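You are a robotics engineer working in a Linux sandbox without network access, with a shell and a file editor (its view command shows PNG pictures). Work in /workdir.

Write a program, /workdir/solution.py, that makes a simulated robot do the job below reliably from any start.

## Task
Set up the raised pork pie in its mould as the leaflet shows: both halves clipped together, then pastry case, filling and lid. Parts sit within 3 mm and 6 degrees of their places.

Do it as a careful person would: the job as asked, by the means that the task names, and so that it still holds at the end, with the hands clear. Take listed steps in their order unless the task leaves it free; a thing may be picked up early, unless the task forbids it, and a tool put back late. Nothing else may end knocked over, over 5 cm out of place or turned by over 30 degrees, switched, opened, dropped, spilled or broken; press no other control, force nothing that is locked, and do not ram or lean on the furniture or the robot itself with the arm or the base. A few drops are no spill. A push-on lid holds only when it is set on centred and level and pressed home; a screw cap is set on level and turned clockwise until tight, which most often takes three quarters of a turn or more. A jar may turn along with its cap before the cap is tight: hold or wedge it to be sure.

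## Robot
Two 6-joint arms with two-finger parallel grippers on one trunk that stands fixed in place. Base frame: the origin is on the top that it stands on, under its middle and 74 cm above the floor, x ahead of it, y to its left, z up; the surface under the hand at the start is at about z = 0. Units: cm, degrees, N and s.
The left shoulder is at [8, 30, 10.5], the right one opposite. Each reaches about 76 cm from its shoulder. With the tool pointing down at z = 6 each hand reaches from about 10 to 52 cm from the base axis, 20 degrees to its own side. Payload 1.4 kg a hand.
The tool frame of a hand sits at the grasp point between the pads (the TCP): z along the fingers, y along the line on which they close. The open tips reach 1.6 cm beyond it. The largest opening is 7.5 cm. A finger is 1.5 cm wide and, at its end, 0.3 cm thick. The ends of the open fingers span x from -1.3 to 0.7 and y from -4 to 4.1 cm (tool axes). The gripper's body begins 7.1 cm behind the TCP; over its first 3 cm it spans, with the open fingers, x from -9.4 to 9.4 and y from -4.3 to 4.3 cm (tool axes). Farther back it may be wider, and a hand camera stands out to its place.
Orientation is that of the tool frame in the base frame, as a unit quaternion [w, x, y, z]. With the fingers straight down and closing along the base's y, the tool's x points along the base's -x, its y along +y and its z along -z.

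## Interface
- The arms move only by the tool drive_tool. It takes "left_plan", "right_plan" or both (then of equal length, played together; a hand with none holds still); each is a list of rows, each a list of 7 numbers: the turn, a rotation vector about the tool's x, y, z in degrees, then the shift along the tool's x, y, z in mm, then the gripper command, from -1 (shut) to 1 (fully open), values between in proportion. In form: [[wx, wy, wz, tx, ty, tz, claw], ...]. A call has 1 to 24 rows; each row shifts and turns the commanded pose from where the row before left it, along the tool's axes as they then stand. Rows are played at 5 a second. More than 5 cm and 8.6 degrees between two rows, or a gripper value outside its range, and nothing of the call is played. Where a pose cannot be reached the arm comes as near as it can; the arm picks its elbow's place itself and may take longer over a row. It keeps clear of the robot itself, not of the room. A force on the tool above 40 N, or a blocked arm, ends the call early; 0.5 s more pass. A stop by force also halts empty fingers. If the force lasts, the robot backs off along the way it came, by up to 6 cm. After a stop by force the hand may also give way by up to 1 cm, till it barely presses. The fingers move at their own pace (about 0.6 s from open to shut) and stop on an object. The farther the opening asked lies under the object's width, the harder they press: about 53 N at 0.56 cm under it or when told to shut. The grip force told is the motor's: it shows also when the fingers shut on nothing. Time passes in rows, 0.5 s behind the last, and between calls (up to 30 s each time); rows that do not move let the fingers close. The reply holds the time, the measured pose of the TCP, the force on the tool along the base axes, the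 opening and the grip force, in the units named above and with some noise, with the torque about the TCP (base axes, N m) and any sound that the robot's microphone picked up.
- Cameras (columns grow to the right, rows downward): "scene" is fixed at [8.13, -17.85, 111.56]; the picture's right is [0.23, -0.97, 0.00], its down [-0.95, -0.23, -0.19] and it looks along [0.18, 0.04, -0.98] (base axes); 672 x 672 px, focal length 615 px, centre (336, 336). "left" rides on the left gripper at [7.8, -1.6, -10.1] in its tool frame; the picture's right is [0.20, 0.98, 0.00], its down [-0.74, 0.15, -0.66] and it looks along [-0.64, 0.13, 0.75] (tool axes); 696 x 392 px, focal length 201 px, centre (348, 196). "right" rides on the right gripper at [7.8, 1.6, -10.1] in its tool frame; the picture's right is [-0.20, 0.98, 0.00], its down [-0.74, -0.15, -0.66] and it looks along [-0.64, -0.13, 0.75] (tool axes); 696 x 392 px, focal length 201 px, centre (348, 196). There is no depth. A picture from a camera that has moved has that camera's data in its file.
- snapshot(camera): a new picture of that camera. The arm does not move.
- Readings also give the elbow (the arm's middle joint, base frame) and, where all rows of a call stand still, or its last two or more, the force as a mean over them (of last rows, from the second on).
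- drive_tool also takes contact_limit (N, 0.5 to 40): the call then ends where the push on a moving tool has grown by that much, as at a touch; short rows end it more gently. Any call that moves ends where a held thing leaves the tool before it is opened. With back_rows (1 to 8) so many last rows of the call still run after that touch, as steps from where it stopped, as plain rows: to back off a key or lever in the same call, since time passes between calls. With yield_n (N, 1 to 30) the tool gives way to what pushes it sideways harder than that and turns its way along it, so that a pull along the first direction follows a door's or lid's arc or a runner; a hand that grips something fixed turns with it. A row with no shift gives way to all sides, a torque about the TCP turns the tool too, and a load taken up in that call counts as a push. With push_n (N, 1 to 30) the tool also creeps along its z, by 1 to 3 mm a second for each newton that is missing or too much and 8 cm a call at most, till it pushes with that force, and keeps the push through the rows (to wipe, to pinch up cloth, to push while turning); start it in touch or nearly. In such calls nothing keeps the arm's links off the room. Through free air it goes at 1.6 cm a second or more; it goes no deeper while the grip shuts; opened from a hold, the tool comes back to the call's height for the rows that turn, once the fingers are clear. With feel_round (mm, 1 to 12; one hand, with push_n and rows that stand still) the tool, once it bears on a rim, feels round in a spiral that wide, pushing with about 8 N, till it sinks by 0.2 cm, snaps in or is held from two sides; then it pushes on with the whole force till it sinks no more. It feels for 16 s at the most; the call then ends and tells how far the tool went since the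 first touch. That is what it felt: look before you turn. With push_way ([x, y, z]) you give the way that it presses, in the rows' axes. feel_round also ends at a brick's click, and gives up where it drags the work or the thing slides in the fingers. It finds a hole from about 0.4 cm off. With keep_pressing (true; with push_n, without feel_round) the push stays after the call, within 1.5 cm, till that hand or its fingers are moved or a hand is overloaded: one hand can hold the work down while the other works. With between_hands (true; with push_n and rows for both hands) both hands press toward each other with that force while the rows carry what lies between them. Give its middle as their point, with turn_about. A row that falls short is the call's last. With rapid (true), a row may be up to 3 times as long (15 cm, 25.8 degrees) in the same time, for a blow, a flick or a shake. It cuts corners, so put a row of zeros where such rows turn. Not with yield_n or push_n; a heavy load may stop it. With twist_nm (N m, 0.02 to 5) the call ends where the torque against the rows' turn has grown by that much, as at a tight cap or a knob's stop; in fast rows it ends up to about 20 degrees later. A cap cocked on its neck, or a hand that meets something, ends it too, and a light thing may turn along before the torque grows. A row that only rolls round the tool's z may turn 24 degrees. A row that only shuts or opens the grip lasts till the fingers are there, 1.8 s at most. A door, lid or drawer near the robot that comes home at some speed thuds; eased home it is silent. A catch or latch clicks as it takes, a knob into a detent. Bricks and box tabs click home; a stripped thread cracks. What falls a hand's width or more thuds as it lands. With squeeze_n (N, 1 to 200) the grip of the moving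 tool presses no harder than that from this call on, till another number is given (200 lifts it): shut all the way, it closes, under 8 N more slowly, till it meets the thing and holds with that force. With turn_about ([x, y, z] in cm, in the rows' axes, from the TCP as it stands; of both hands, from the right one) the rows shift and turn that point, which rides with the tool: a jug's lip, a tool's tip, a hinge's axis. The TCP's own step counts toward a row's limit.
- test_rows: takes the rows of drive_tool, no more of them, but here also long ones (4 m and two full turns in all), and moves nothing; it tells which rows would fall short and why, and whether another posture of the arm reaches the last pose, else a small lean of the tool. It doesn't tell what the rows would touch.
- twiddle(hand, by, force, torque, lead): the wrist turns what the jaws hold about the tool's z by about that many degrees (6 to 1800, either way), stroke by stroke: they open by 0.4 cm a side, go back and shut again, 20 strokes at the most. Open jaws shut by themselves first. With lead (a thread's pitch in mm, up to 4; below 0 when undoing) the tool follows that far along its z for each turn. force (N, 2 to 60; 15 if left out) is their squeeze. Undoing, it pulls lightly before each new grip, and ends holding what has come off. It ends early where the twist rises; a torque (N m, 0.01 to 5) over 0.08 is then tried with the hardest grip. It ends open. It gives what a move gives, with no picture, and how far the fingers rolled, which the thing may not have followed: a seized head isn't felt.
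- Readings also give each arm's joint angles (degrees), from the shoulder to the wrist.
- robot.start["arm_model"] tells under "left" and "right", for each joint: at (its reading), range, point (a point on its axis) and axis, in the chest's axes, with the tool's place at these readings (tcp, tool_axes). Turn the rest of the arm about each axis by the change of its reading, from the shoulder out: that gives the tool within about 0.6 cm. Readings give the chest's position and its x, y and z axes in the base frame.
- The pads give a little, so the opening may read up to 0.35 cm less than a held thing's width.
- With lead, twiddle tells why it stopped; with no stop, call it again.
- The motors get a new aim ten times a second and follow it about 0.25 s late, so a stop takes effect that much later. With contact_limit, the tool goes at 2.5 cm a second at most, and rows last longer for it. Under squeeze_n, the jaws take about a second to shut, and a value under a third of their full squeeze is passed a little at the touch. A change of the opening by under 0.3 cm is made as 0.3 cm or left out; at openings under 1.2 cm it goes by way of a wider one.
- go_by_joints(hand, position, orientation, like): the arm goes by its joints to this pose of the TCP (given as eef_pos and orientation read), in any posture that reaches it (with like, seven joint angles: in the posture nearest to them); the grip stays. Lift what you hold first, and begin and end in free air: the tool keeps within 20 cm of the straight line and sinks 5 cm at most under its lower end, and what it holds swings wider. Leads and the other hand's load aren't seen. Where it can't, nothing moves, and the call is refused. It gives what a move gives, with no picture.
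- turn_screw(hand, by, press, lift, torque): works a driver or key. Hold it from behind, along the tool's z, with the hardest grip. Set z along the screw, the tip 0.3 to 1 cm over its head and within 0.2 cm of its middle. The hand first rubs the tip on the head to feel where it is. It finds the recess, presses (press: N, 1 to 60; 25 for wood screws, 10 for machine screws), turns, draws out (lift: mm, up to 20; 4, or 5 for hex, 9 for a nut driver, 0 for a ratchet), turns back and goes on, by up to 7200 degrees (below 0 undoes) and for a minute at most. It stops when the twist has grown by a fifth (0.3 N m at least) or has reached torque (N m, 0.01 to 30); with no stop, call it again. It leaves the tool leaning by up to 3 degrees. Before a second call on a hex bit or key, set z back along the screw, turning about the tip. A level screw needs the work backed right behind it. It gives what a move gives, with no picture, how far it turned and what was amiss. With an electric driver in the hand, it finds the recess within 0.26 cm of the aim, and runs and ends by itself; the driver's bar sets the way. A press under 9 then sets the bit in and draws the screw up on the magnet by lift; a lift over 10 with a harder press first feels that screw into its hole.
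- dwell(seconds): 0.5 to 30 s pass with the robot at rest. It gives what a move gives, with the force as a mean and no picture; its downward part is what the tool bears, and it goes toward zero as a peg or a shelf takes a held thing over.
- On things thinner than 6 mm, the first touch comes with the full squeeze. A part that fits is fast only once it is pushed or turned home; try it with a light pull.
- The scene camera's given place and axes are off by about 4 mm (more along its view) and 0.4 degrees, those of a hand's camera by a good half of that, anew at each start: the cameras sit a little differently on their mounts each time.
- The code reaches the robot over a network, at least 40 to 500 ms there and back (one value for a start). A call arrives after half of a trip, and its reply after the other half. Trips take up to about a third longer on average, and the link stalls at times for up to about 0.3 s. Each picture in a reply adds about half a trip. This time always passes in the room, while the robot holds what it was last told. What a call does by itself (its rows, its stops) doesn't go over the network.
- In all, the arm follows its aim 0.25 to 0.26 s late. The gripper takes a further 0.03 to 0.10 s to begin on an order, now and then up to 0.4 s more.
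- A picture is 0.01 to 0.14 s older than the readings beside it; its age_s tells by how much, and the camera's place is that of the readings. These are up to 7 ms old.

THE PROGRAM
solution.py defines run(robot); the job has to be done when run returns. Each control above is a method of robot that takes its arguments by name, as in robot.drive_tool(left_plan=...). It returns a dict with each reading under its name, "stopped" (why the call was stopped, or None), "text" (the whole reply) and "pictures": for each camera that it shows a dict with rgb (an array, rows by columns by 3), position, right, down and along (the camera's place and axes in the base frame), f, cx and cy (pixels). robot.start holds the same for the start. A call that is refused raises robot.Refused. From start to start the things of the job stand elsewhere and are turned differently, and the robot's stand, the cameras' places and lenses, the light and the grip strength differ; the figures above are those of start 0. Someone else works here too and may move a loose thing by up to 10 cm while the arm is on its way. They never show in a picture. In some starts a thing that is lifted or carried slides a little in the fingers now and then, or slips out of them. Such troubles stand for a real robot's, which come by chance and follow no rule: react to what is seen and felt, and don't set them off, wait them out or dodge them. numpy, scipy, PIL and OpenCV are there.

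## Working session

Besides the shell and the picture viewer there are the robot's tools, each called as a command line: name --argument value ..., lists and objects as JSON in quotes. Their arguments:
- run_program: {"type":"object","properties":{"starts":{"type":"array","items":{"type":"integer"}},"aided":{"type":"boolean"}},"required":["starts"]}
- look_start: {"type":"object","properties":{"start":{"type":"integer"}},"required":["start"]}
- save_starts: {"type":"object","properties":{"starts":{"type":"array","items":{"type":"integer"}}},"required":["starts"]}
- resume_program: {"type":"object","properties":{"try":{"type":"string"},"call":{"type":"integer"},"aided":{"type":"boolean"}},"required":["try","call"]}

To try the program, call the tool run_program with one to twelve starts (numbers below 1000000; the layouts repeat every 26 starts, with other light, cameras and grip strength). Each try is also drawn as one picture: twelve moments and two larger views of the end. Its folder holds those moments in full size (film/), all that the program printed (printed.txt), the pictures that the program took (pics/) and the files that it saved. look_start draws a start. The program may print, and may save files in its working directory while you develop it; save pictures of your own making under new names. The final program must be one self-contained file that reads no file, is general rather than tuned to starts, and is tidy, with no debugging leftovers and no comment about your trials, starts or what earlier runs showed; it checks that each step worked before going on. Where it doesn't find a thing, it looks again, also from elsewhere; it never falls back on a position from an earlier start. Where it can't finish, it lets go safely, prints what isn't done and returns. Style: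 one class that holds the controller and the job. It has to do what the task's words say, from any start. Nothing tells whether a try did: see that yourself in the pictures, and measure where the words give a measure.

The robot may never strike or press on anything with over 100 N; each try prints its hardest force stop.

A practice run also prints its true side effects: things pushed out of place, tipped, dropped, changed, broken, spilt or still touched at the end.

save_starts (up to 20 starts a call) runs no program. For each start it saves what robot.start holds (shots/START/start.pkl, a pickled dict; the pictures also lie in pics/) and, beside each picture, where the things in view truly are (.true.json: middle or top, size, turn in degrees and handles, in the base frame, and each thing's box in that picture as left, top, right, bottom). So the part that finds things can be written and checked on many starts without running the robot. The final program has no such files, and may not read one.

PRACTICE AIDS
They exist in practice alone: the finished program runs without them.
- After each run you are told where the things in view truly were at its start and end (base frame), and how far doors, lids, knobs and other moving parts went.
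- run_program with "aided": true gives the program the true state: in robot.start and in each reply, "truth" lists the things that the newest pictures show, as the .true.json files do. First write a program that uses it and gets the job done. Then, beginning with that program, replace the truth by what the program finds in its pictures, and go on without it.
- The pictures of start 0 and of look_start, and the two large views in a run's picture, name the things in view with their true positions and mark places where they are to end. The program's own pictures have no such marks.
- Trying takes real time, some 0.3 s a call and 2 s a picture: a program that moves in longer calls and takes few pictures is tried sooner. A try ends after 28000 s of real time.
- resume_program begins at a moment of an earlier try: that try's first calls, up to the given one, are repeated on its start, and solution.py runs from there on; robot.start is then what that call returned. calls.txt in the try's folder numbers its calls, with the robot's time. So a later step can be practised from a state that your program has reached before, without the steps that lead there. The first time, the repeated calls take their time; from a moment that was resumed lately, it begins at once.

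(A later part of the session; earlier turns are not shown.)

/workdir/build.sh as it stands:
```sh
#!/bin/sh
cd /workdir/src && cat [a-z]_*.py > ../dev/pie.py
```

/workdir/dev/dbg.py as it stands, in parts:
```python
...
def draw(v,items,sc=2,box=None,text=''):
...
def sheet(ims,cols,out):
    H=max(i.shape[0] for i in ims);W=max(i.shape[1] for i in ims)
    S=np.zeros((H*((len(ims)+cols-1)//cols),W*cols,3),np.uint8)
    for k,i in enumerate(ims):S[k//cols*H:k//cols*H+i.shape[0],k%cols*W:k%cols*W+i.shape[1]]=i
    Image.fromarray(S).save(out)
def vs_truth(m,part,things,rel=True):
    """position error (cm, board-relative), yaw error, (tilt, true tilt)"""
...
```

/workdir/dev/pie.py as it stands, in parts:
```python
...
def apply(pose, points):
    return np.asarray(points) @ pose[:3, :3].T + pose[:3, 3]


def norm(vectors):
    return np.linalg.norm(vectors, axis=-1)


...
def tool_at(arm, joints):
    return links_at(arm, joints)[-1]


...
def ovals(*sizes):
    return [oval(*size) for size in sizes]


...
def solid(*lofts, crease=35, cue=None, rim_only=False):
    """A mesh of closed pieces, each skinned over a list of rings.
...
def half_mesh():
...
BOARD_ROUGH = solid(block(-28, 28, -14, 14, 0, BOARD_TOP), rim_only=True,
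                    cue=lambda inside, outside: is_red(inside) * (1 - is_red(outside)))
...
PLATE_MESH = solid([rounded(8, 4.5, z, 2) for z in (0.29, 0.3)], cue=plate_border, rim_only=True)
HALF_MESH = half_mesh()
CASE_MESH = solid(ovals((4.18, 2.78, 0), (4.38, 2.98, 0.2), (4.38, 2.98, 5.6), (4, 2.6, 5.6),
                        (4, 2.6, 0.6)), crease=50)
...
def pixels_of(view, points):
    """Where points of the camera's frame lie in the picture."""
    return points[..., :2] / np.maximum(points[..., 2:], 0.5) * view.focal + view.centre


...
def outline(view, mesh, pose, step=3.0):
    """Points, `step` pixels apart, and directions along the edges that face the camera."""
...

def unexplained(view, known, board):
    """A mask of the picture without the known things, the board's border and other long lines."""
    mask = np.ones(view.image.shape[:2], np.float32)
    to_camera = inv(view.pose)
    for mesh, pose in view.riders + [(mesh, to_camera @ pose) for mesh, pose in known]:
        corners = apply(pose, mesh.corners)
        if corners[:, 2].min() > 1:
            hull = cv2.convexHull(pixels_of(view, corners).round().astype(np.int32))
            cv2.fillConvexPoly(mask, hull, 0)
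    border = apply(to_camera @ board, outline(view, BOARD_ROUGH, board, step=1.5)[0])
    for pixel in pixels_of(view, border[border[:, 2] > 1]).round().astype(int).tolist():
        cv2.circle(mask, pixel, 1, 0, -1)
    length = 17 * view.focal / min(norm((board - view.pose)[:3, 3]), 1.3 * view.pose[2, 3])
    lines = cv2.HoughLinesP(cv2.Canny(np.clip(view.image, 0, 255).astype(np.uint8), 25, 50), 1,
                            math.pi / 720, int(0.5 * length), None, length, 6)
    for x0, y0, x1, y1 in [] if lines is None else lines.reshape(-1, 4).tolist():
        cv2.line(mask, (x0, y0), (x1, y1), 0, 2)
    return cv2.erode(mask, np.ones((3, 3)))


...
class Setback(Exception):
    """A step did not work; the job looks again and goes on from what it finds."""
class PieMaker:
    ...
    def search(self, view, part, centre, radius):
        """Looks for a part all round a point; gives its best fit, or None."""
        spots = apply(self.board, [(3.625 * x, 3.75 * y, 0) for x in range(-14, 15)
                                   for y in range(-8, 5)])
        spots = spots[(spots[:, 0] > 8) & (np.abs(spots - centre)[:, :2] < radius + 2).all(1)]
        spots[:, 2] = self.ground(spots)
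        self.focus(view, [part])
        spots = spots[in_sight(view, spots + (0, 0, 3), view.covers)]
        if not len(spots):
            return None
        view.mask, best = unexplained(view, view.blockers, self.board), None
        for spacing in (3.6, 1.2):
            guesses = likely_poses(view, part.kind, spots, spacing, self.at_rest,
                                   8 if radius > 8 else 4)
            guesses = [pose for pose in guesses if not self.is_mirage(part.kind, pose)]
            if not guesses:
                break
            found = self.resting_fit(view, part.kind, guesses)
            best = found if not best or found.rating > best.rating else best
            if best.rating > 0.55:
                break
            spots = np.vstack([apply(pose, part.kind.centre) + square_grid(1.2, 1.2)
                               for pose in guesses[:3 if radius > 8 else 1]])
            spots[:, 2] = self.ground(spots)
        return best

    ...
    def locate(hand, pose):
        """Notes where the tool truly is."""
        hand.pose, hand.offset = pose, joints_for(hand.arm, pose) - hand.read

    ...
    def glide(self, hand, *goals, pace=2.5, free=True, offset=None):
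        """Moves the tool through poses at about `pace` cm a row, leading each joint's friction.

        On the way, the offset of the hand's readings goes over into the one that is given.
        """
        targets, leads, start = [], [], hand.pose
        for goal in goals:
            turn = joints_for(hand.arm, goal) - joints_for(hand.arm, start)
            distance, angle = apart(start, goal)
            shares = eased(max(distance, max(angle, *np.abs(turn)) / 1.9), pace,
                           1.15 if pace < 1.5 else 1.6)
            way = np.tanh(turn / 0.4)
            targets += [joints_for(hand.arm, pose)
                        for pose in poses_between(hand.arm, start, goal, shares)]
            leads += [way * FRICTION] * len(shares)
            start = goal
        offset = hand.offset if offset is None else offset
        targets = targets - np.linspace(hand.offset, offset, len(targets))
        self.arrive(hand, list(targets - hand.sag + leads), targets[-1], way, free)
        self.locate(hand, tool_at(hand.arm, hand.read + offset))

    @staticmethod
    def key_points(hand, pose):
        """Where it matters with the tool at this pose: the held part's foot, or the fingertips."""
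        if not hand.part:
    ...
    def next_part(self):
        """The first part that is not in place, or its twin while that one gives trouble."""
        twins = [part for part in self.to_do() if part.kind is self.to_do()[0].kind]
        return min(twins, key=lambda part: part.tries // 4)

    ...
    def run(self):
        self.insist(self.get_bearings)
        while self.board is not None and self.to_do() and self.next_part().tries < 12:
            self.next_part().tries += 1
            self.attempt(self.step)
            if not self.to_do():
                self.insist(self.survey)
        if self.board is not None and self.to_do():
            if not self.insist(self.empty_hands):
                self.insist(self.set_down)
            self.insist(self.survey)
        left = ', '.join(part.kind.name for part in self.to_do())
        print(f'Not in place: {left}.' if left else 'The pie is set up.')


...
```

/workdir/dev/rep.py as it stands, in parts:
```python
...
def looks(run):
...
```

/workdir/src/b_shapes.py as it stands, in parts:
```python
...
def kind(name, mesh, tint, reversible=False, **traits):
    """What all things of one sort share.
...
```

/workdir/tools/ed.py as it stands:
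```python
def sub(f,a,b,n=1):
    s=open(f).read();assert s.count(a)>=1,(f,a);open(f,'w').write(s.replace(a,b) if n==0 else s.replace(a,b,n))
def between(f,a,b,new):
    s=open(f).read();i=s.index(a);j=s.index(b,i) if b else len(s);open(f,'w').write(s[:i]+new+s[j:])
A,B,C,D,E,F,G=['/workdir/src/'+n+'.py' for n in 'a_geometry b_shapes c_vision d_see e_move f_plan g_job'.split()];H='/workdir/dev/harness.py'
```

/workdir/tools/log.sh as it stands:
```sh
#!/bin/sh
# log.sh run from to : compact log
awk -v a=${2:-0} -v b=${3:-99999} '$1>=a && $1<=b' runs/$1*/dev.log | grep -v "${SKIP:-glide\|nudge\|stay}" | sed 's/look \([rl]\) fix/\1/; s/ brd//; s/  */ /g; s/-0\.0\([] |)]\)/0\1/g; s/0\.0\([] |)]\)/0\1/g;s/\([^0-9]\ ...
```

run_program --starts '[107,109,114,116,117,118,120,106,136,138]' --aided true

```text
start 107: the program ran to its end; ended at 1017 s after 330 calls; force stops 0; side effects: none; picture: runs/047_start107/film.png
truly, at the start (base frame, cm): mould half middle [25.1, 0.3, 4.1], turned -43.0 degrees; mould half middle [38.7, -3.2, 4.1], turned -92.0 degrees; mould clip middle [24.5, -9.0, 4.3], turned -90.0 degrees; mould clip middle [24.5, -35.0, 4.3], turned -90.0 degrees; pastry case middle [44.9, -34.2, 4.3], turned -161.0 degrees; pork filling middle [25.6, -52.3, 2.7], turned 173.0 degrees; pastry lid middle [33.5, -42.0, 3.7], turned -90.0 degrees; mould base middle [34.0, -22.0, 1.9], turned -90.0 degrees; red prep board middle [34.0, -22.0, 1.8], turned -90.0 degrees; pork pie leaflet middle [62.4, -24.7, 13.3], turned -87.0 degrees
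truly, at the end (base frame, cm): mould half middle [32.3, -21.9, 4.4], turned 91.0 degrees; mould clip middle [34.0, -28.0, 4.6], turned -89.0 degrees; mould clip middle [33.9, -15.9, 4.6], turned 90.0 degrees; pastry case middle [34.0, -22.0, 5.0], turned -90.0 degrees; pastry lid middle [34.1, -22.0, 8.6], turned -90.0 degrees
Setback: the mould half has slipped out.
The mould half seems to have left its place.
Setback: the pork filling has slipped out.
Setback: the pork filling has slipped out.
The mould half seems to have left its place.
The pie is set up.

start 109: the program ran to its end; ended at 768 s after 296 calls; force stops 0; side effects: none; picture: runs/047_start109/film.png
truly, at the start (base frame, cm): mould half middle [13.4, -15.4, 3.7], turned -165.0 degrees; mould half middle [40.3, -20.6, 4.1], turned -117.0 degrees; mould clip middle [19.5, -24.0, 4.3], turned -90.0 degrees; mould clip middle [19.5, -50.0, 4.3], turned -90.0 degrees; pastry case middle [40.0, -33.9, 4.3], turned -36.0 degrees; pork filling middle [19.3, -62.5, 3.6], turned 51.0 degrees; pastry lid middle [28.5, -57.0, 3.7], turned -90.0 degrees; mould base middle [29.0, -37.0, 1.9], turned -90.0 degrees; red prep board middle [29.0, -37.0, 1.8], turned -90.0 degrees; pork pie leaflet middle [57.1, -37.4, 13.3], turned -88.0 degrees
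truly, at the end (base frame, cm): mould half middle [27.3, -37.0, 4.4], turned 90.0 degrees; mould clip middle [29.0, -30.9, 4.6], turned 90.0 degrees; mould clip middle [28.9, -43.1, 4.6], turned -91.0 degrees; pastry case middle [29.0, -37.0, 5.0], turned -89.0 degrees; pastry lid middle [29.1, -37.0, 8.6], turned -91.0 degrees
The mould half is 0.3 cm and 0 degrees off its place.
The pie is set up.

start 114: the program ran to its end; ended at 702 s after 289 calls; force stops 0; side effects: none; picture: runs/047_start114/film.png
truly, at the start (base frame, cm): mould half middle [36.4, -1.0, 3.8], turned -69.0 degrees; mould half middle [42.8, -20.6, 4.1], turned 98.0 degrees; mould clip middle [19.5, -14.0, 4.3], turned -90.0 degrees; mould clip middle [19.5, -40.0, 4.3], turned -90.0 degrees; pastry case middle [41.2, -49.1, 4.3], turned -179.0 degrees; pork filling middle [19.3, -47.2, 3.6], turned 91.0 degrees; pastry lid middle [28.5, -47.0, 3.7], turned -90.0 degrees; mould base middle [29.0, -27.0, 1.9], turned -90.0 degrees; red prep board middle [29.0, -27.0, 1.8], turned -90.0 degrees
truly, at the end (base frame, cm): mould half middle [27.2, -27.0, 4.4], turned 89.0 degrees; mould clip middle [29.0, -20.9, 4.6], turned 90.0 degrees; mould clip middle [28.8, -33.2, 4.6], turned -90.0 degrees; pastry case middle [28.9, -27.0, 5.0], turned -91.0 degrees; pastry lid middle [29.1, -27.0, 8.6], turned -91.0 degrees
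The pie is set up.

start 116: the program ran to its end; ended at 893 s after 289 calls; force stops 0; side effects: none; picture: runs/047_start116/film.png
truly, at the start (base frame, cm): mould half middle [30.2, 2.8, 4.1], turned 110.0 degrees; mould half middle [46.8, -2.6, 4.1], turned -94.0 degrees; mould clip middle [24.5, -9.0, 4.3], turned -90.0 degrees; mould clip middle [24.5, -35.0, 4.3], turned -90.0 degrees; pastry case middle [46.2, -31.3, 4.3], turned -60.0 degrees; pork filling middle [22.9, -27.6, 3.6], turned 38.0 degrees; pastry lid middle [33.5, -42.0, 3.7], turned -90.0 degrees; mould base middle [34.0, -22.0, 1.9], turned -90.0 degrees; red prep board middle [34.0, -22.0, 1.8], turned -90.0 degrees; pork pie leaflet middle [64.3, -24.7, 13.3], turned -85.0 degrees
truly, at the end (base frame, cm): mould half middle [32.3, -21.9, 4.4], turned 90.0 degrees; mould half middle [35.7, -22.0, 4.4], turned -90.0 degrees; mould clip middle [33.9, -28.0, 4.6], turned -90.0 degrees; mould clip middle [33.9, -15.9, 4.6], turned 91.0 degrees; pastry case middle [33.9, -21.8, 5.0], turned 91.0 degrees; pastry lid middle [34.1, -21.9, 8.6], turned -91.0 degrees
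The pie is set up.

start 117: the program ran to its end; ended at 964 s after 359 calls; force stops 0; side effects: none; picture: runs/047_start117/film.png
truly, at the start (base frame, cm): mould half middle [27.9, 1.2, 3.8], turned 106.0 degrees; mould half middle [36.7, -8.0, 4.1], turned -90.0 degrees; mould clip middle [19.5, -14.0, 4.3], turned -90.0 degrees; mould clip middle [19.5, -40.0, 4.3], turned -90.0 degrees; pastry case middle [38.5, -47.0, 4.3], turned -90.0 degrees; pork filling middle [18.8, -54.2, 3.6], turned 146.0 degrees; pastry lid middle [28.5, -47.0, 3.7], turned -90.0 degrees; mould base middle [29.0, -27.0, 1.9], turned -90.0 degrees; red prep board middle [29.0, -27.0, 1.8], turned -90.0 degrees
truly, at the end (base frame, cm): mould half middle [27.3, -27.1, 4.4], turned 90.0 degrees; mould clip middle [28.9, -21.0, 4.6], turned 90.0 degrees; mould clip middle [28.9, -33.1, 4.6], turned -90.0 degrees; pastry case middle [29.0, -27.0, 5.0], turned 91.0 degrees; pastry lid middle [29.0, -27.0, 8.6], turned -90.0 degrees
The mould clip is 0.2 cm and 0 degrees off its place.
Setback: the pork filling has slipped out.
Setback: the pork filling has slipped out.
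Setback: the pork filling has slipped out.
The pie is set up.

start 118: the program ran to its end; ended at 1044 s after 344 calls; force stops 0; side effects: none; picture: runs/047_start118/film.png
truly, at the start (base frame, cm): mould half middle [20.2, -0.2, 4.1], turned -169.0 degrees; mould half middle [29.7, -9.8, 4.1], turned -4.0 degrees; mould clip middle [19.5, -9.0, 4.3], turned -90.0 degrees; mould clip middle [19.5, -35.0, 4.3], turned -90.0 degrees; pastry case middle [38.5, -42.0, 4.3], turned -90.0 degrees; pork filling middle [18.9, -28.2, 3.6], turned 136.0 degrees; pastry lid middle [28.5, -42.0, 3.7], turned -90.0 degrees; mould base middle [29.0, -22.0, 1.9], turned -90.0 degrees; red prep board middle [29.0, -22.0, 1.8], turned -90.0 degrees
truly, at the end (base frame, cm): mould half middle [27.3, -21.8, 4.4], turned 90.0 degrees; mould half middle [30.6, -21.9, 4.4], turned 90.0 degrees; mould clip middle [19.5, -9.1, 4.3], turned -94.0 degrees; mould clip middle [19.5, -35.0, 4.3], turned -90.0 degrees; pastry case middle [38.5, -42.0, 4.3], turned -90.0 degrees; pork filling middle [18.9, -28.2, 3.6], turned 136.0 degrees; pastry lid middle [28.5, -42.0, 3.7], turned -90.0 degrees; mould base middle [29.0, -21.9, 1.9], turned -90.0 degrees; red prep board middle [29.0, -22.0, 1.8], turned -90.0 degrees; pork pie leaflet middle [57.9, -22.3, 13.3], turned -96.0 degrees
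Setback: the mould half has slipped out.
Setback: the mould half has slipped out.
Setback: the mould half cannot be reached.
Setback: the hand cannot be lined up.
The mould half is 1.1 cm and 1 degrees off its place.
Setback: the mould half has slipped out.
Setback: the mould clip has slipped out.
Setback: the mould clip has slipped out.
FAILED RuntimeError('too many setbacks')

start 120: the program ran to its end; ended at 882 s after 301 calls; force stops 0; side effects: none; picture: runs/047_start120/film.png
truly, at the start (base frame, cm): mould half middle [35.9, -12.2, 4.1], turned -105.0 degrees; mould half middle [45.6, -17.8, 4.1], turned 80.0 degrees; mould clip middle [24.5, -24.0, 4.3], turned -90.0 degrees; mould clip middle [24.5, -50.0, 4.3], turned -90.0 degrees; pastry case middle [45.3, -56.1, 4.3], turned -174.0 degrees; pork filling middle [46.8, -66.4, 3.1], turned 62.0 degrees; pastry lid middle [33.5, -57.0, 3.7], turned -90.0 degrees; mould base middle [34.0, -37.0, 1.9], turned -90.0 degrees; red prep board middle [34.0, -37.0, 1.8], turned -90.0 degrees
truly, at the end (base frame, cm): mould half middle [32.3, -37.0, 4.4], turned 90.0 degrees; mould clip middle [34.0, -31.0, 4.6], turned 90.0 degrees; mould clip middle [33.9, -43.1, 4.6], turned -90.0 degrees; pastry case middle [34.0, -37.0, 5.0], turned 90.0 degrees; pastry lid middle [34.1, -37.1, 8.6], turned -90.0 degrees; mould base middle [34.0, -37.0, 1.9], turned -90.0 degrees; red prep board middle [34.0, -37.0, 1.8], turned -90.0 degrees
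The mould clip is 0.2 cm and 1 degrees off its place.
The pie is set up.

start 106: the program ran to its end; ended at 878 s after 290 calls; force stops 0; side effects: none; picture: runs/047_start106/film.png
truly, at the start (base frame, cm): mould half middle [25.6, -2.9, 4.1], turned 14.0 degrees; mould half middle [39.4, -14.7, 4.1], turned -178.0 degrees; mould clip middle [19.5, -14.0, 4.3], turned -90.0 degrees; mould clip middle [19.5, -40.0, 4.3], turned -90.0 degrees; pastry case middle [40.7, -39.8, 4.3], turned 7.0 degrees; pork filling middle [11.6, -42.1, 2.3], turned 89.0 degrees; pastry lid middle [28.5, -47.0, 3.7], turned -90.0 degrees; mould base middle [29.0, -27.0, 1.9], turned -90.0 degrees; red prep board middle [29.0, -27.0, 1.8], turned -90.0 degrees
truly, at the end (base frame, cm): mould half middle [27.3, -26.9, 4.4], turned 90.0 degrees; mould clip middle [29.0, -33.0, 4.6], turned -90.0 degrees; mould clip middle [29.0, -20.8, 4.6], turned 90.0 degrees; pastry case middle [29.0, -26.9, 5.0], turned 90.0 degrees; pastry lid middle [29.1, -27.0, 8.6], turned -91.0 degrees
The pie is set up.

start 136: the program ran to its end; ended at 847 s after 363 calls; force stops 0; side effects: none; picture: runs/047_start136/film.png
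truly, at the start (base frame, cm): mould half middle [39.3, 27.6, 4.1], turned 98.0 degrees; mould half middle [47.5, 21.9, 4.1], turned 99.0 degrees; mould clip middle [24.5, 16.0, 4.3], turned -90.0 degrees; mould clip middle [24.5, -10.0, 4.3], turned -90.0 degrees; pastry case middle [45.7, -3.2, 4.3], turned -102.0 degrees; pork filling middle [24.2, -18.5, 3.6], turned -90.0 degrees; pastry lid middle [33.5, -17.0, 3.7], turned -90.0 degrees; mould base middle [34.0, 3.0, 1.9], turned -90.0 degrees; red prep board middle [34.0, 3.0, 1.8], turned -90.0 degrees; pork pie leaflet middle [64.3, -5.4, 13.3], turned -87.0 degrees
truly, at the end (base frame, cm): mould half middle [32.2, 3.0, 4.4], turned 90.0 degrees; mould half middle [35.7, 3.0, 4.4], turned -90.0 degrees; mould clip middle [34.0, -3.2, 4.6], turned -90.0 degrees; mould clip middle [34.0, 9.2, 4.6], turned 89.0 degrees; pastry case middle [34.0, 3.0, 5.0], turned -89.0 degrees; pork filling middle [33.9, 3.0, 4.8], turned -89.0 degrees; pastry lid middle [34.1, 3.0, 8.6], turned -89.0 degrees
The mould clip is 0.2 cm and 3 degrees off its place.
The pie is set up.

start 138: the program ran to its end; ended at 769 s after 291 calls; force stops 0; side effects: none; picture: runs/047_start138/film.png
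truly, at the start (base frame, cm): mould half middle [32.0, -12.2, 4.1], turned 87.0 degrees; mould half middle [41.7, -13.0, 4.1], turned -90.0 degrees; mould clip middle [24.5, -19.0, 4.3], turned -90.0 degrees; mould clip middle [24.5, -45.0, 4.3], turned -90.0 degrees; pastry case middle [45.3, -25.3, 4.3], turned 163.0 degrees; pork filling middle [24.0, -62.5, 2.7], turned -158.0 degrees; pastry lid middle [33.5, -52.0, 3.7], turned -90.0 degrees; mould base middle [34.0, -32.0, 1.9], turned -90.0 degrees; red prep board middle [34.0, -32.0, 1.8], turned -90.0 degrees
truly, at the end (base frame, cm): mould half middle [35.6, -32.1, 4.4], turned -91.0 degrees; mould half middle [32.2, -32.1, 4.4], turned 90.0 degrees; mould clip middle [33.9, -26.0, 4.6], turned 90.0 degrees; mould clip middle [33.8, -38.2, 4.6], turned -91.0 degrees; pastry case middle [34.0, -32.0, 5.0], turned 90.0 degrees; pastry lid middle [34.0, -32.0, 8.6], turned -90.0 degrees
The pie is set up.
```

```bash
cd /workdir; for d in runs/047*; do echo "== $d"; grep -h "PINCH\|SEATED filling\|SEATED lid" $d/dev.log | sed 's/  */ /g; s/-0\.0\([] |)]\)/0\1/g; s/0\.0\([] |)]\)/0\1/g;s/\([^0-9]\)0\./\1./g; s/|[^]]*\]/]/g; s/ 0 \(-*[0-9]\)\/0)/ \1)/g' | awk '/PINCH/{sub(/hal.*cli\([^)]*\)/,"")} /SEATED filling/{sub(/hal.*cli\([^)]*\)/,"")} {print}' | cut -c1-200; done
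```

```text
== runs/047_start106
247 SEATED filling True s.50 .07 1.2 [.07 .02 1.30] TRUE  cas(-.1 0 0) fil(.1 0 .1 0/0)
287 SEATED lid True s.57 .03 .8 [-.00 .03 5.60] TRUE hal(-.1 -.05 0) hal(-.1 -.05 0) cli(-.15 0 0) cli(-.05 0 0) cas(-.1 0 0) fil(.1 0 .1 0/0) lid(0 .1 .1 -1/0)
== runs/047_start107
291 SEATED filling True s.56 .07 .7 [-.05 -.04 1.30] TRUE  cas(0 0 0) fil(0 -.1 .1 1/0)
327 SEATED lid True s.55 .13 .4 [-.07 .12 5.60] TRUE hal(-.1 -.05 1) hal(-.1 -.05 1) cli(-.15 0 1) cli(.05 -.1 0) cas(0 0 0) fil(0 -.1 .1 1/0) lid(0 .1 .1 0/0)
== runs/047_start109
260 SEATED filling True s.38 .08 .1 [.08 .02 1.30] TRUE  cas(0 -.1 1) fil(.1 0 .1 0/0)
293 SEATED lid True s.53 .04 .4 [-.04 -.01 5.60] TRUE hal(.1 -.05 -1) hal(0 -.15 0) cli(.05 -.1 0) cli(-.05 -.2 -1) cas(0 -.1 1) fil(.1 0 .1 0/0) lid(0 0 .1 -1/0)
== runs/047_start114
232 PINCH [ . -.] [.00 -.24 1.30] [-.06 -.00 .70] TRUE  cas(-.1 -.1 -1) fil(0 -.3 .1 0/0)
248 SEATED filling True s.49 .15 1.5 [-.09 -.12 1.30] TRUE  cas(-.1 -.1 -1) fil(-.1 -.1 .1 -1/0)
286 SEATED lid True s.50 .09 .8 [-.07 .06 5.60] TRUE hal(0 -.05 -1) hal(0 -.15 -1) cli(.05 0 0) cli(.05 -.2 0) cas(0 -.1 -1) fil(0 -.1 .1 0/0) lid(0 .1 .1 -1/0)
== runs/047_start116
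254 SEATED filling True s.52 .17 1.1 [-.16 -.05 1.30] TRUE  cas(-.2 -.1 1) fil(-.2 -.1 .1 1/0)
286 SEATED lid True s.54 .11 .7 [-.10 .05 5.60] TRUE hal(-.1 -.05 0) hal(0 .05 0) cli(-.15 -.1 0) cli(.05 -.1 1) cas(-.2 -.1 1) fil(-.2 -.1 .1 2/0) lid(-.1 .1 .1 -1/0)
== runs/047_start117
324 SEATED filling True s.51 .16 1.1 [.02 -.16 1.30] TRUE  cas(0 0 1) fil(0 -.2 .1 1/0)
356 SEATED lid True s.49 .02 .2 [-.01 -.02 5.60] TRUE hal(.1 -.05 0) hal(.1 .05 0) cli(.15 -.1 0) cli(-.05 -.1 0) cas(0 0 1) fil(0 -.2 .1 1/0) lid(0 0 .1 0/0)
== runs/047_start118
== runs/047_start120
267 SEATED filling True s.40 .13 .7 [-.01 .13 1.30] TRUE  cas(0 0 0) fil(0 .1 .1 -1/0)
298 SEATED lid True s.56 .06 .2 [.02 .06 5.60] TRUE hal(0 -.05 0) hal(0 -.05 0) cli(.15 0 0) cli(-.05 -.1 0) cas(0 0 0) fil(0 .1 .1 -1/0) lid(.1 .1 .1 0/0)
== runs/047_start136
306 SEATED filling True s.57 .10 .9 [.00 -.10 1.30] TRUE  cas(0 0 1) fil(.1 -.1 .1 1/0)
360 SEATED lid True s.41 .15 .9 [-.02 .14 5.60] TRUE hal(0 -.15 0) hal(0 .05 0) cli(.05 0 0) cli(-.05 0 -1) cas(0 0 1) fil(0 -.1 .1 1/0) lid(0 .1 .1 1/0)
== runs/047_start138
253 SEATED filling True s.39 .12 .3 [-.06 .10 1.30] TRUE  cas(0 0 0) fil(-.1 .1 .1 0/0)
288 SEATED lid True s.61 .04 .6 [-.00 -.04 5.60] TRUE hal(.1 -.05 -1) hal(.1 -.15 0) cli(.15 -.1 0) cli(.05 -.2 -1) cas(0 0 0) fil(-.1 .1 .1 0/0) lid(0 0 .1 0/0)
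```

```bash
cd /workdir; W=150 SKIP="glide\|nudge\|stay\| r \.\| look" tools/log.sh 047_start118 | cut -c1-170
```

```text
 7 stock
 7 take half right 1.9 [-.68 3.20 4.58|0 -10 0] [ 42. 11. 106. 56. 7. 45.]
 10 inspect half .49 [-10.57 .57 1.50|0 0 85.9] e(0 0 0 -0 0/0)
 10 take half right 1.9 [-.68 3.20 4.58|0 -10 0] [ 42. 11. 106. 56. 7. 45.]
 16 fingers 0 -> .27 53.1 N
 17 SETBACK the mould half has slipped out
 18 fingers 1.2 -> 1.2 0 N
 22 stock
 22 take half right 2.3 [-.48 3.20 4.60|0 -20 0] [ 46. 6. 113. 48. 15. 47.]
 25 inspect half .52 [-10.84 .41 1.50|0 0 85.2] e(0 .1 0 -1 0/0)
 25 take half right 2.3 [-.48 3.20 4.60|0 -20 0] [ 46. 6. 112. 49. 15. 49.]
 34 fingers 0 -> .25 53.3 N
 37 SETBACK the mould half has slipped out
 38 fingers 1.2 -> 1.2 0 N
 42 stock half MISSING
 42 take half right 2.5 [-.94 3.20 4.50|0 0 0] [ 34. 9. 110. 62. -. 2.]
 45 inspect half .48 [-8.16 15.68 4.02|-89.5 -47.0 101.2] e(12.6 7.4 -.6 -32 84/90)
 45 take half NONE
 45 SETBACK the mould half cannot be reached
 49 stock half MISSING
 49 take half right 1.9 [.68 3.20 4.58|15.7 0 179.3] [ 62. 10. 107. 56. 8. 50.]
 52 inspect half .51 [-23.43 -9.05 1.50|0 0 -78.4] e(.1 0 0 1 0/0)
 52 take half right 1.9 [.68 3.20 4.58|15.7 0 179.3] [ 62. 11. 107. 56. 8. 50.]
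 61 fingers 0 -> .27 53.2 N
 79 SETBACK the hand cannot be lined up
 86 fingers 1.52 -> 1.54 .1 N
 92 stock half MISSING
 92 take half right 6.4 [-2.04 2.89 4.60|2.5 -19.9 14.1] [50. 43. 58. 73. 19. 74.]
 96 inspect half .61 [-22.98 7.70 1.50|0 0 49.3] e(.1 -.3 0 -1 0/0)
 96 take half right 6.4 [-2.04 2.89 4.60|2.5 -19.9 14.1] [50. 43. 59. 73. 19. 76.]
104 fingers 0 -> .3 52.6 N
147 fingers 1.5 -> 1.5 .2 N
149 inspect half .44 [-1.15 .01 1.82|0 .1 -179.7] e(.6 .5 -.4 -0 0/16)
149 SEATED half False s.33 1.11 .5 [-1.13 -.04 .30|0 0 -179.5] TRUE hal(-.6 -.65 .4 1/16) hal(-3.4 .35 -.8 -60/90)
153 stock half MISSING half MISSING
153 take half right 1.4 [.94 3.20 4.50|0 0 180] TRUE-UP [ 24. 5. 114. 61. . -66.]
157 inspect half .18 [-5.82 .83 1.89|49.2 91.7 87.6] e(.2 .2 -.1 -0 90/90)
157 take half right .9 [.44 3.98 2.60|10.7 122.0 122.0] aside [ 25. 6. 113. 55. -1. -5.]
160 inspect half .27 [-1.30 3.61 1.86|78.6 -49.0 -43.8] e(.4 .2 -.1 0 90/90)
160 take half right .9 [.44 3.98 2.60|10.7 122.0 122.0] aside [ 25. 6. 112. 55. -1. -5.]
169 fingers 0 -> 5.15 52.4 N
173 SETBACK the mould half has slipped out
174 fingers 1.2 -> 1.2 0 N
178 stock half off [-1. -. 1.] -4 (8, 90)
178 take half right 2.4 [.94 3.20 4.50|0 0 180] [ 18. -27. 140. 59. 1. 73.]
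181 inspect half .29 [-1.32 -8.00 1.82|41.0 -104.4 -109.5] e(-1.1 1.6 -.1 -0 89/90)
181 take half right 1.4 [-.42 3.90 2.60|-90 0 0] aside [ 49. -14. 133. 61. 5. -78.]
184 inspect half .34 [.23 -6.98 1.84|40.4 -104.7 -108.4] e(0 0 -.1 -0 89/90)
184 take half right 1.4 [-.42 3.90 2.60|-90 0 0] aside [ 43. -14. 133. 61. 4. -85.]
191 fingers 0 -> 5.11 53.2 N
201 fingers 5.9 -> 5.93 .2 N
207 stock
207 take half right 2.5 [-.94 3.20 4.50|0 0 0] [ 64. 11. 107. 62. -. -57.]
212 inspect half .49 [-18.55 -4.71 1.50|0 0 -150] e(.1 0 0 -0 0/0)
212 take half right 2.5 [-.94 3.20 4.50|0 0 0] [ 64. 10. 108. 61. -. -56.]
220 fingers 0 -> .34 52.8 N
236 fingers 1.54 -> 1.54 .2 N
238 inspect half .70 [-.04 .04 1.81|0 0 179.8] e(0 -.1 0 1 0/0)
238 SEATED half True s.60 .11 .2 [-.03 -.10 .30|0 .1 179.8] TRUE hal(-.1 -.05 0 -1/0)
242 stock
242 take half right 1.1 [.44 3.98 2.60|10.7 122.0 122.0] aside [41. 28. 85. 60. 7. 45.]
246 inspect half .65 [-15.72 6.52 1.50|66.7 -73.2 -73.2] e(.2 .1 0 -0 90/90)
246 take half right 1.1 [.44 3.98 2.60|10.7 122.0 122.0] aside [41. 28. 84. 61. 7. 45.]
255 fingers 0 -> 5.15 53.2 N
264 fingers 5.9 -> 5.95 .3 N
270 stock half off [-. . .] 0 (0, 180)
270 take half right 2.2 [.68 3.20 4.58|15.7 0 179.3] [46. 32. 77. 64. 7. 46.]
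274 inspect half .47 [-25.26 5.73 1.50|0 0 -91.0] e(0 0 0 -1 0/180)
274 take half right 2.2 [.68 3.20 4.58|15.7 0 179.3] [46. 32. 77. 64. 7. 46.]
283 fingers 0 -> .3 53.1 N
310 fingers 1.5 -> 1.5 .2 N
312 inspect half .61 [-.09 .02 1.81|0 0 0] e(.1 0 0 0 0/180)
312 unmoved half s.58 [-.04 -.18 .30|0 -.1 -178.9]
312 SEATED half True s.51 .03 .3 [.04 .00 .30|0 0 .3] TRUE hal(-.1 -.05 0 0/0) hal(0 -.05 0 0/180)
316 stock
316 take clip right 3.1 [.61 -.00 5.38|15.7 0 179.3] [ 59. -5. 121. 55. -5. -33.]
319 facing x [ . -1. -.] z [ . -. 1.] s.67
319 inspect clip .64 [-12.92 -9.35 1.50|0 0 -1.9] e(0 0 0 -3 0/0)
319 take clip right 3.1 [.61 -.00 5.38|15.7 0 179.3] [ 58. -5. 121. 55. -5. -30.]
325 fingers 0 -> 1.16 53.3 N
326 SETBACK the mould clip has slipped out
327 fingers 1.2 -> 1.2 .1 N
332 stock
332 take clip right 3.6 [.78 -.00 5.30|0 0 180] [ 62. 3. 115. 62. . -29.]
335 facing x [-.1 -1. -. ] z [-. -. 1.] s.63
335 inspect clip .64 [-12.84 -9.38 1.50|0 0 -5.3] e(.1 0 0 -3 0/0)
335 take clip right 3.6 [.78 -.00 5.30|0 0 180] [ 61. 3. 114. 62. -. -24.]
341 fingers 0 -> 1.14 53.1 N
342 SETBACK the mould clip has slipped out
343 fingers 1.2 -> 1.2 0 N
344 Traceback (most recent call last):
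```

```bash
cd /workdir; W=210 SKIP="stay" tools/log.sh 047_start118 34 92 | cut -c1-190; cd runs/047_start118/ov; ls | tr '\n' ' ' | cut -c1-300; python3 - <<'EOF'
import cv2,numpy as np
a=cv2.imread('042.jpg')[300:900,450:1250];b=cv2.imread('045.jpg');c=cv2.imread('065.jpg') if __import__('os').path.exists('065.jpg') else cv2.imread('066.jpg');d=cv2.imread('036.jpg')
r=lambda i:cv2.resize(i,(800,int(i.shape[0]*800/i.shape[1])),interpolation=cv2.INTER_AREA)
S=np.zeros((1060,1600,3),np.uint8);S[:600,:800]=a
for im,(y,x) in((b,(0,800)),(c,(600,800)),(d,(600,0))):
    if im is not None:im=r(im);S[y:y+im.shape[0],x:x+800]=im
cv2.imwrite('/tmp/m.jpg',S)
EOF
```

```text
 34 fingers 0 -> .25 53.3 N
 35 glide r 1 [29. -8. 9.] miss [-.17 -.19 -.47]
 36 r .08 .90 held .56 at [-10.57 .30 2.60|-1.5 -1.0 85.3] e(0 .1 .1 -1 2/2) Fz-2.1
 37 SETBACK the mould half has slipped out
 38 fingers 1.2 -> 1.2 0 N
 39 glide r 1 [ 28. -14. 14.] miss [-.05 -.08 .05]
 41 glide r 2 [-11. -51. 17.] miss [-.01 -.25 .68]
 42 stock half MISSING
 42 take half right 2.5 [-.94 3.20 4.50|0 0 0] [ 34. 9. 110. 62. -. 2.]
 44 glide r 2 [ 27. -15. 12.] miss [-.14 -.1 -.35]
 45 r .21 .89
 45 inspect half .48 [-8.16 15.68 4.02|-89.5 -47.0 101.2] e(12.6 7.4 -.6 -32 84/90)
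 45 take half NONE
 45 SETBACK the mould half cannot be reached
 46 glide r 1 [ 27. -15. 16.] miss [-.13 -.14 -.53]
 48 glide r 2 [-11. -51. 17.] miss [-.11 -.34 .52]
 49 stock half MISSING
 49 take half right 1.9 [.68 3.20 4.58|15.7 0 179.3] [ 62. 10. 107. 56. 8. 50.]
 51 glide r 3 [20. -2. 12.] miss [-.31 -.3 -.64]
 52 r .34 .79
 52 inspect half .51 [-23.43 -9.05 1.50|0 0 -78.4] e(.1 0 0 1 0/0)
 52 take half right 1.9 [.68 3.20 4.58|15.7 0 179.3] [ 62. 11. 107. 56. 8. 50.]
 53 glide r 1 [20. -2. 9.] miss [-.21 -.07 -.34]
 54 r .07 .76 half .55/.8[-23.46 -9.07 -78.2] e(.1 0 0 1 0/0)
 55 glide r 1 [20. -2. 6.] miss [-.12 .05 -.41]
 56 r .04 .69 half .52/.8[-23.51 -9.06 -77.9] e(.1 .1 0 1 0/0)
 57 nudge J1 .00(+.18) J2 -.77(+.69) J6 .00(+.17)
 58 nudge J2 -.76(-.07) J3 .00(+.15) J4 .00(-.24) J5 .55(-.63)
 59 nudge J5 .64(-.42)
 60 r .03 .67 half .51/.8[-23.49 -9.01 -78.4] e(.1 .1 0 1 0/0)
 61 fingers 0 -> .27 53.2 N
 62 glide r 1 [20. -2. 9.] miss [ .07 -.1 -.46]
 63 r .16 .79 held .53 at [-23.32 -9.11 2.58|-.9 -.5 -77.2] e(0 0 .1 1 1/1) Fz-.3
 66 glide r 3 [ 33. -23. 13.] miss [ .19 -.18 -.2 ]
 67 r .15 .90 held .52 at [.19 1.25 6.63|-.1 -.4 .2] e(.1 -.1 .1 0 0/1) Fz-.1 base .66/.7[-.01 -.04 .1] base .66/.7[-.01 -.04 .1]
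 68 glide r 1 [ 33. -23. 7.] miss [ .21 -.35 2.66]
 69 r .18 .90 held .52 at [.42 1.09 3.61|2.7 1.8 .1] e(0 -.1 .1 0 3/3) Fz17.3 base .68/.7[-.10 -.01 .1] base .68/.7[-.10 -.01 .1]
 70 glide r 1 [ 33. -23. 7.] miss [ .2 -.44 2.45]
 71 r .24 .90 held .50 at [.27 1.18 3.47|3.4 2.7 .1] e(.1 -.1 0 0 4/4) Fz21.3 base .65/.7[-.13 .04 .1] base .65/.7[-.13 .04 .1]
 72 glide r 1 [ 33. -23. 7.] miss [ .31 -.21 2.65]
 73 r .05 .90 held .48 at [.20 1.31 3.44|3.9 1.0 .5] e(.1 -.1 0 1 4/5) Fz23.2 base .65/.7[-.15 .07 0] base .65/.7[-.15 .07 0]
 74 glide r 1 [ 33. -23. 7.] miss [ .29 -.06 2.73]
 75 r .05 .91 held .57 at [-.10 1.37 3.52|4.7 1.5 -.2] e(.1 -.1 -.1 -0 5/5) Fz21.8 base .65/.7[-.14 .08 .1] base .65/.7[-.14 .08 .1]
 76 glide r 1 [ 33. -23. 7.] miss [.4 .13 2.78]
 77 r .03 .90 held .55 at [-.24 1.50 3.53|5.4 1.2 .1] e(.1 -.1 0 0 6/6) Fz23.6 base .62/.7[-.15 .07 0] base .62/.7[-.15 .07 0]
 78 glide r 1 [ 33. -23. 7.] miss [.57 .28 2.82]
 79 r .05 .91 held .52 at [-.36 1.64 3.49|5.3 1.1 .4] e(0 -.2 -.1 0 5/6) Fz22.8 base .62/.7[-.16 .08 0] base .62/.7[-.16 .08 0]
 79 SETBACK the hand cannot be lined up
 80 glide r 1 [ 32. -22. 16.] miss [-.06 .2 -.9 ]
 81 glide r 1 [39. 3. 9.] miss [-.3 .14 -.26]
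 82 r .34 .81 held .48 at [-22.66 8.01 2.05|3.4 .8 49.0] e(.1 -.2 .2 1 3/3) Fz-2.5
 83 glide r 1 [39. 3. 7.] miss [ .08 .1 -.01]
 84 r .18 .78 held .46 at [-22.81 7.86 .66|.6 .2 50.3] e(.1 -.3 .1 1 1/2) Fz-1.5
 85 nudge J2 .94(-.57) J4 .00(-.23)
 86 fingers 1.52 -> 1.54 .1 N
 87 glide r 1 [39. 3. 10.] miss [ .03 . -.26]
 91 glide r 4 [-11. -51. 17.] miss [ .03 -.13 .97]
 92 stock half MISSING
 92 take half right 6.4 [-2.04 2.89 4.60|2.5 -19.9 14.1] [50. 43. 58. 73. 19. 74.]
007.jpg 010.jpg 012.jpg 014.jpg 015.jpg 022.jpg 025.jpg 027.jpg 029.jpg 033.jpg 036.jpg 042.jpg 045.jpg 049.jpg 052.jpg 054.jpg 056.jpg 060.jpg 063.jpg 067.jpg 069.jpg 071.jpg 073.jpg 075.jpg 077.jpg 079.jpg 082.jpg 084.jpg 092.jpg 096.jpg 098.jpg 100.jpg 103.jpg 106.jpg 110.jpg 112.jpg 114.jpg 116.[ WARN:0@0.025] global loadsave.cpp:275 findDecoder imread_('066.jpg'): can't open/read file: check file path/integrity
```

View /tmp/m.jpg

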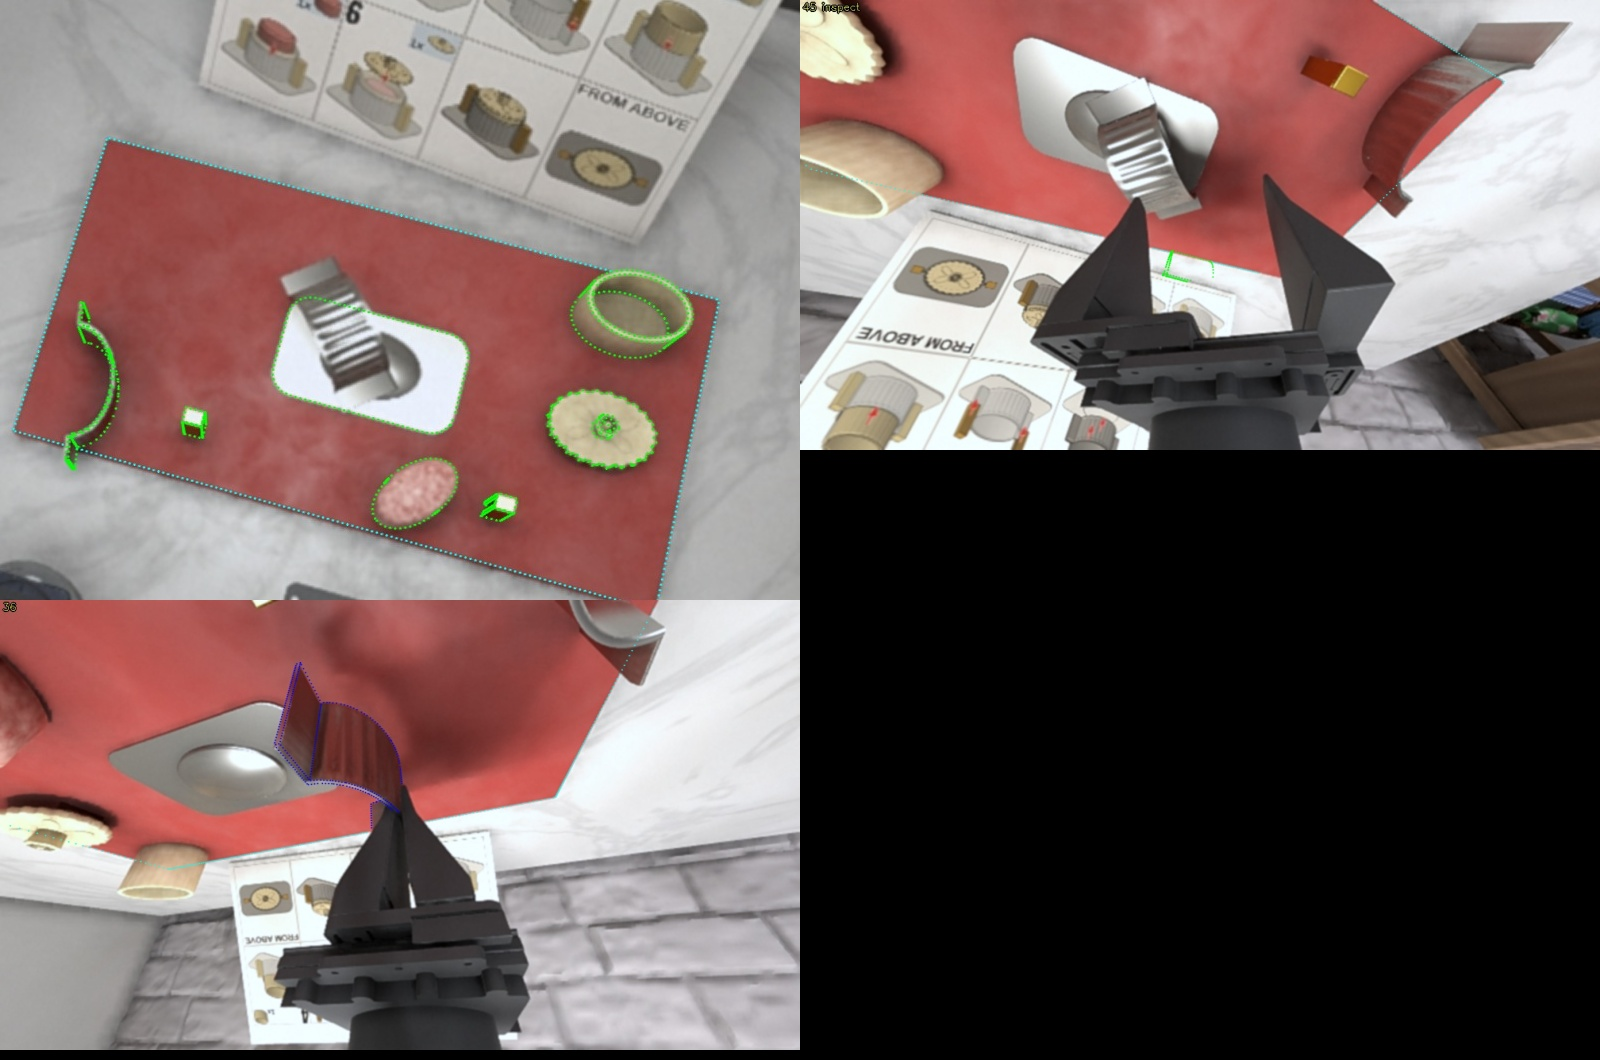

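```bash
cd /workdir; PYTHONPATH=tools python3 - <<'EOF'
from ed import *
sub(C,'''def unexplained(view, known, board):
    """A mask of the picture without the known things, the board's border and other long lines."""''','''def unexplained(view, known, floors):
    """A mask of the picture without the known things, the floors' borders and other long lines.

    The floors are the board, and after it what lies flat on it.
    """''')
sub(C,'''    border = apply(to_camera @ board, outline(view, BOARD_ROUGH, board, step=1.5)[0])
    for pixel in pixels_of(view, border[border[:, 2] > 1]).round().astype(int).tolist():
        cv2.circle(mask, pixel, 1, 0, -1)
    length = 17 * view.focal / min(norm((board - view.pose)[:3, 3]), 1.3 * view.pose[2, 3])
''','''    for mesh, pose in floors:
        border = apply(to_camera @ pose, outline(view, mesh, pose, step=1.5)[0])
        for pixel in pixels_of(view, border[border[:, 2] > 1]).round().astype(int).tolist():
            cv2.circle(mask, pixel, 1, 0, -1)
    length = 17 * view.focal / min(norm((floors[0][1] - view.pose)[:3, 3]), 1.3 * view.pose[2, 3])
''')
sub(B,"HALF_MESH = half_mesh()\n","BOSS_MESH = solid(ovals((4.4, 3, 0.3), (4.4, 3, 0.7)), rim_only=True)\nHALF_MESH = half_mesh()\n")
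sub(D,'''        view.mask, best = unexplained(view, view.blockers, self.board), None
''','''        floors = [(BOARD_ROUGH, self.board)]
        if part is not self.base and self.base.pose is not None:
            floors += [(PLATE_MESH, self.base.pose), (BOSS_MESH, self.base.pose)]
        known = [(mesh, pose) for mesh, pose in view.blockers if mesh is not PLATE_MESH]
        view.mask, best = unexplained(view, known, floors), None
''')
sub(E,'''        self.locate(hand, tool_at(hand.arm, hand.read + offset))
''','''        before = hand.pose
''' if False else '''        self.locate(hand, tool_at(hand.arm, hand.read + offset))
        if descent > 0.5 and (hand.pose - goals[-1])[2, 3] > 1.6:
            hand.sag = hand.usual_sag
            raise Setback('something is in the way')
''')
sub(E,'''        targets, leads, start = [], [], hand.pose
''','''        targets, leads, start, descent = [], [], hand.pose, (hand.pose - goals[-1])[2, 3]
''')
sub(G,"self.next_part().tries < 12","self.next_part().tries < 20")
EOF
./build.sh; cat dev/t_find.py; cat dev/t_stock.py; grep -n "unexplained" dev/*.py | grep -v pie.py
```

```text
"""t_find.py RUN kind call.. : search for a kind in recorded scene pictures"""
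import sys,pickle,glob,time
from dbg import *
class Fake:
    def __init__(s,st):s.start=st
    def snapshot(s,camera):return s.r
d=glob.glob(f'/workdir/runs/{sys.argv[1]}*')[0];st,calls=pickle.load(open(d+'/calls.pkl','rb'));ims=[]
states=pickle.load(open(d+'/states.pkl','rb'))
for c in map(int,sys.argv[3:]):
    f=Fake(st);f.r=calls[c-1][2];m=PieMaker(f);last=[x[2] for x in calls[:c] if x[0]=='drive_tool'][-1]
    for h in m.hands:m.take_readings(h,last)
    v=m.scene_view(True);s=[s for s in states if s['call']<c]
    if s:
        todo=list(s[-1]['parts']);A=m.board@inv(s[-1]['board'])
        for p in [m.base]+m.parts:
            e=next((e for e in todo if e[0]==p.kind.name.split()[1]),None)
            if e:p.pose,p.placed=A@e[1],e[2];todo=[x for x in todo if x is not e]
    p=next(p for p in m.parts if sys.argv[2] in p.kind.name);p.pose=None
    r=m.search(v,p,m.board[:3,3],44)
    print(c,r and 'rating %.2f sup %.2f shown %.2f tint %.2f'%(r.rating,r.support,r.shown,r.tinted),r and apply(r.pose,p.kind.centre),r and round(tilt(r.pose)))
    ims.append(draw(v,[(a,b,(255,0,255)) for a,b in v.covers]+([(p.kind.mesh,r.pose)] if r else []),2,(300,250,672,560),str(c)))
sheet(ims,3,'/tmp/m.png')
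"""first full survey of recorded runs: t_stock.py RUN.."""
import sys,pickle,glob,time
from dbg import *
class Fake:
    def __init__(s,st,r):s.start=st;s.r=r
    def snapshot(s,camera):return s.r
def first(d):
    st,calls=pickle.load(open(d+'/calls.pkl','rb'));sc=[i for i,c in enumerate(calls) if c[1].get('camera')=='scene']
    i=sc[2];m=PieMaker(Fake(st,calls[i][2]));last=[c[2] for c in calls[:i] if c[0]=='drive_tool'][-1]
    for h in m.hands:m.take_readings(h,last)
    return m,m.scene_view(True),calls[i][2].get('truth')
if __name__=='__main__':
  for run in sys.argv[1:]:
   for d in sorted(glob.glob(f'/workdir/runs/{run}')):
    m,v,th=first(d);t=time.time();m.take_stock(v);out=[];good=[]
    for p in [m.base]+m.parts:
        n=p.kind.name.split()[1]
        if p.pose is None:out.append(n+' MISSING');continue
        m.focus(v,[p]);r=rated_fit(v,p.kind,p.pose,RESTING,.3).rating;e=th and vs_truth(m,p,th);good.append('%.2f'%r)
        if e and (norm(e[0])>1.3 or abs(e[1])>8 or abs(e[2][0]-e[2][1])>9):out.append(f'{n} {e[0]} {e[1]:.0f} {e[2]} r{r:.2f}')
    print(d[14:],'%.0fs'%(time.time()-t),' '.join(good),'|','; '.join(out),flush=True)
dev/pie_old.py:661:def unexplained(view, known, board):
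dev/pie_old.py:948:        mask = unexplained(view, view.blockers, self.board)
dev/t_half.py:19:    m.focus(v,[]);mask=unexplained(v,[],m.board);v.image=v.image*(.6+.4*mask[...,None]);v.blockers=[]
```

```bash
cd /workdir/dev; export OMP_NUM_THREADS=1; sed -i 's/p=next(p for p in m.parts if sys.argv\[2\] in p.kind.name);p.pose=None/p=min((p for p in m.parts if sys.argv[2] in p.kind.name),key=lambda p:p.pose is not None);p.pose=None/; s/(300,250,672,560)/(230,150,620,450)/' t_find.py; python3 t_find.py 047_start118 half 42 49 92 178; cat > t_hand.py <<'EOF'
"""t_hand.py RUN kind call : search in a recorded hand picture"""
from rep import *
ims=[]
for call,m,h,v,T,s in looks(sys.argv[1]):
    if call in map(int,sys.argv[3:]):
        p=min((p for p in m.parts if sys.argv[2] in p.kind.name),key=lambda p:p.pose is not None and norm((p.pose-h.pose)[:2,3]));p.pose=None
        r=m.search(v,p,h.pose[:3,3],12)
        print(call,r and 'rating %.2f sup %.2f shown %.2f tint %.2f'%(r.rating,r.support,r.shown,r.tinted),r and vs_truth(m,Record(kind=p.kind,pose=r.pose),T))
        ims.append(draw(v,[(p.kind.mesh,r.pose)] if r else [],1,None,str(call)))
sheet(ims,2,'/tmp/m2.png')
EOF
python3 t_hand.py 047_start118 half 45 157 181
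```

```text
42 rating 0.69 sup 0.69 shown 0.67 tint 1.00 [ 30.75 -18.59   3.78] 90
49 rating 0.69 sup 0.69 shown 0.67 tint 1.00 [ 30.75 -18.6    3.78] 90
92 rating 0.68 sup 0.68 shown 0.76 tint 1.00 [ 31.07 -18.09   3.78] 90
178 rating 0.79 sup 0.79 shown 0.97 tint 1.00 [35.44 -3.79  3.29] 90
45 rating 0.65 sup 0.65 shown 0.78 tint 1.00 (array([-0.02,  0.04,  0.05]), -0.28511795671768425, (90, 90))
157 rating 0.27 sup 0.38 shown 0.42 tint 1.00 (array([ 2.66, -8.37, -0.27]), -164.1718395382875, (6, 16))
181 rating 0.77 sup 0.77 shown 0.87 tint 1.00 (array([ 0.15,  0.08, -0.11]), -0.05920007783299752, (89, 90))
```

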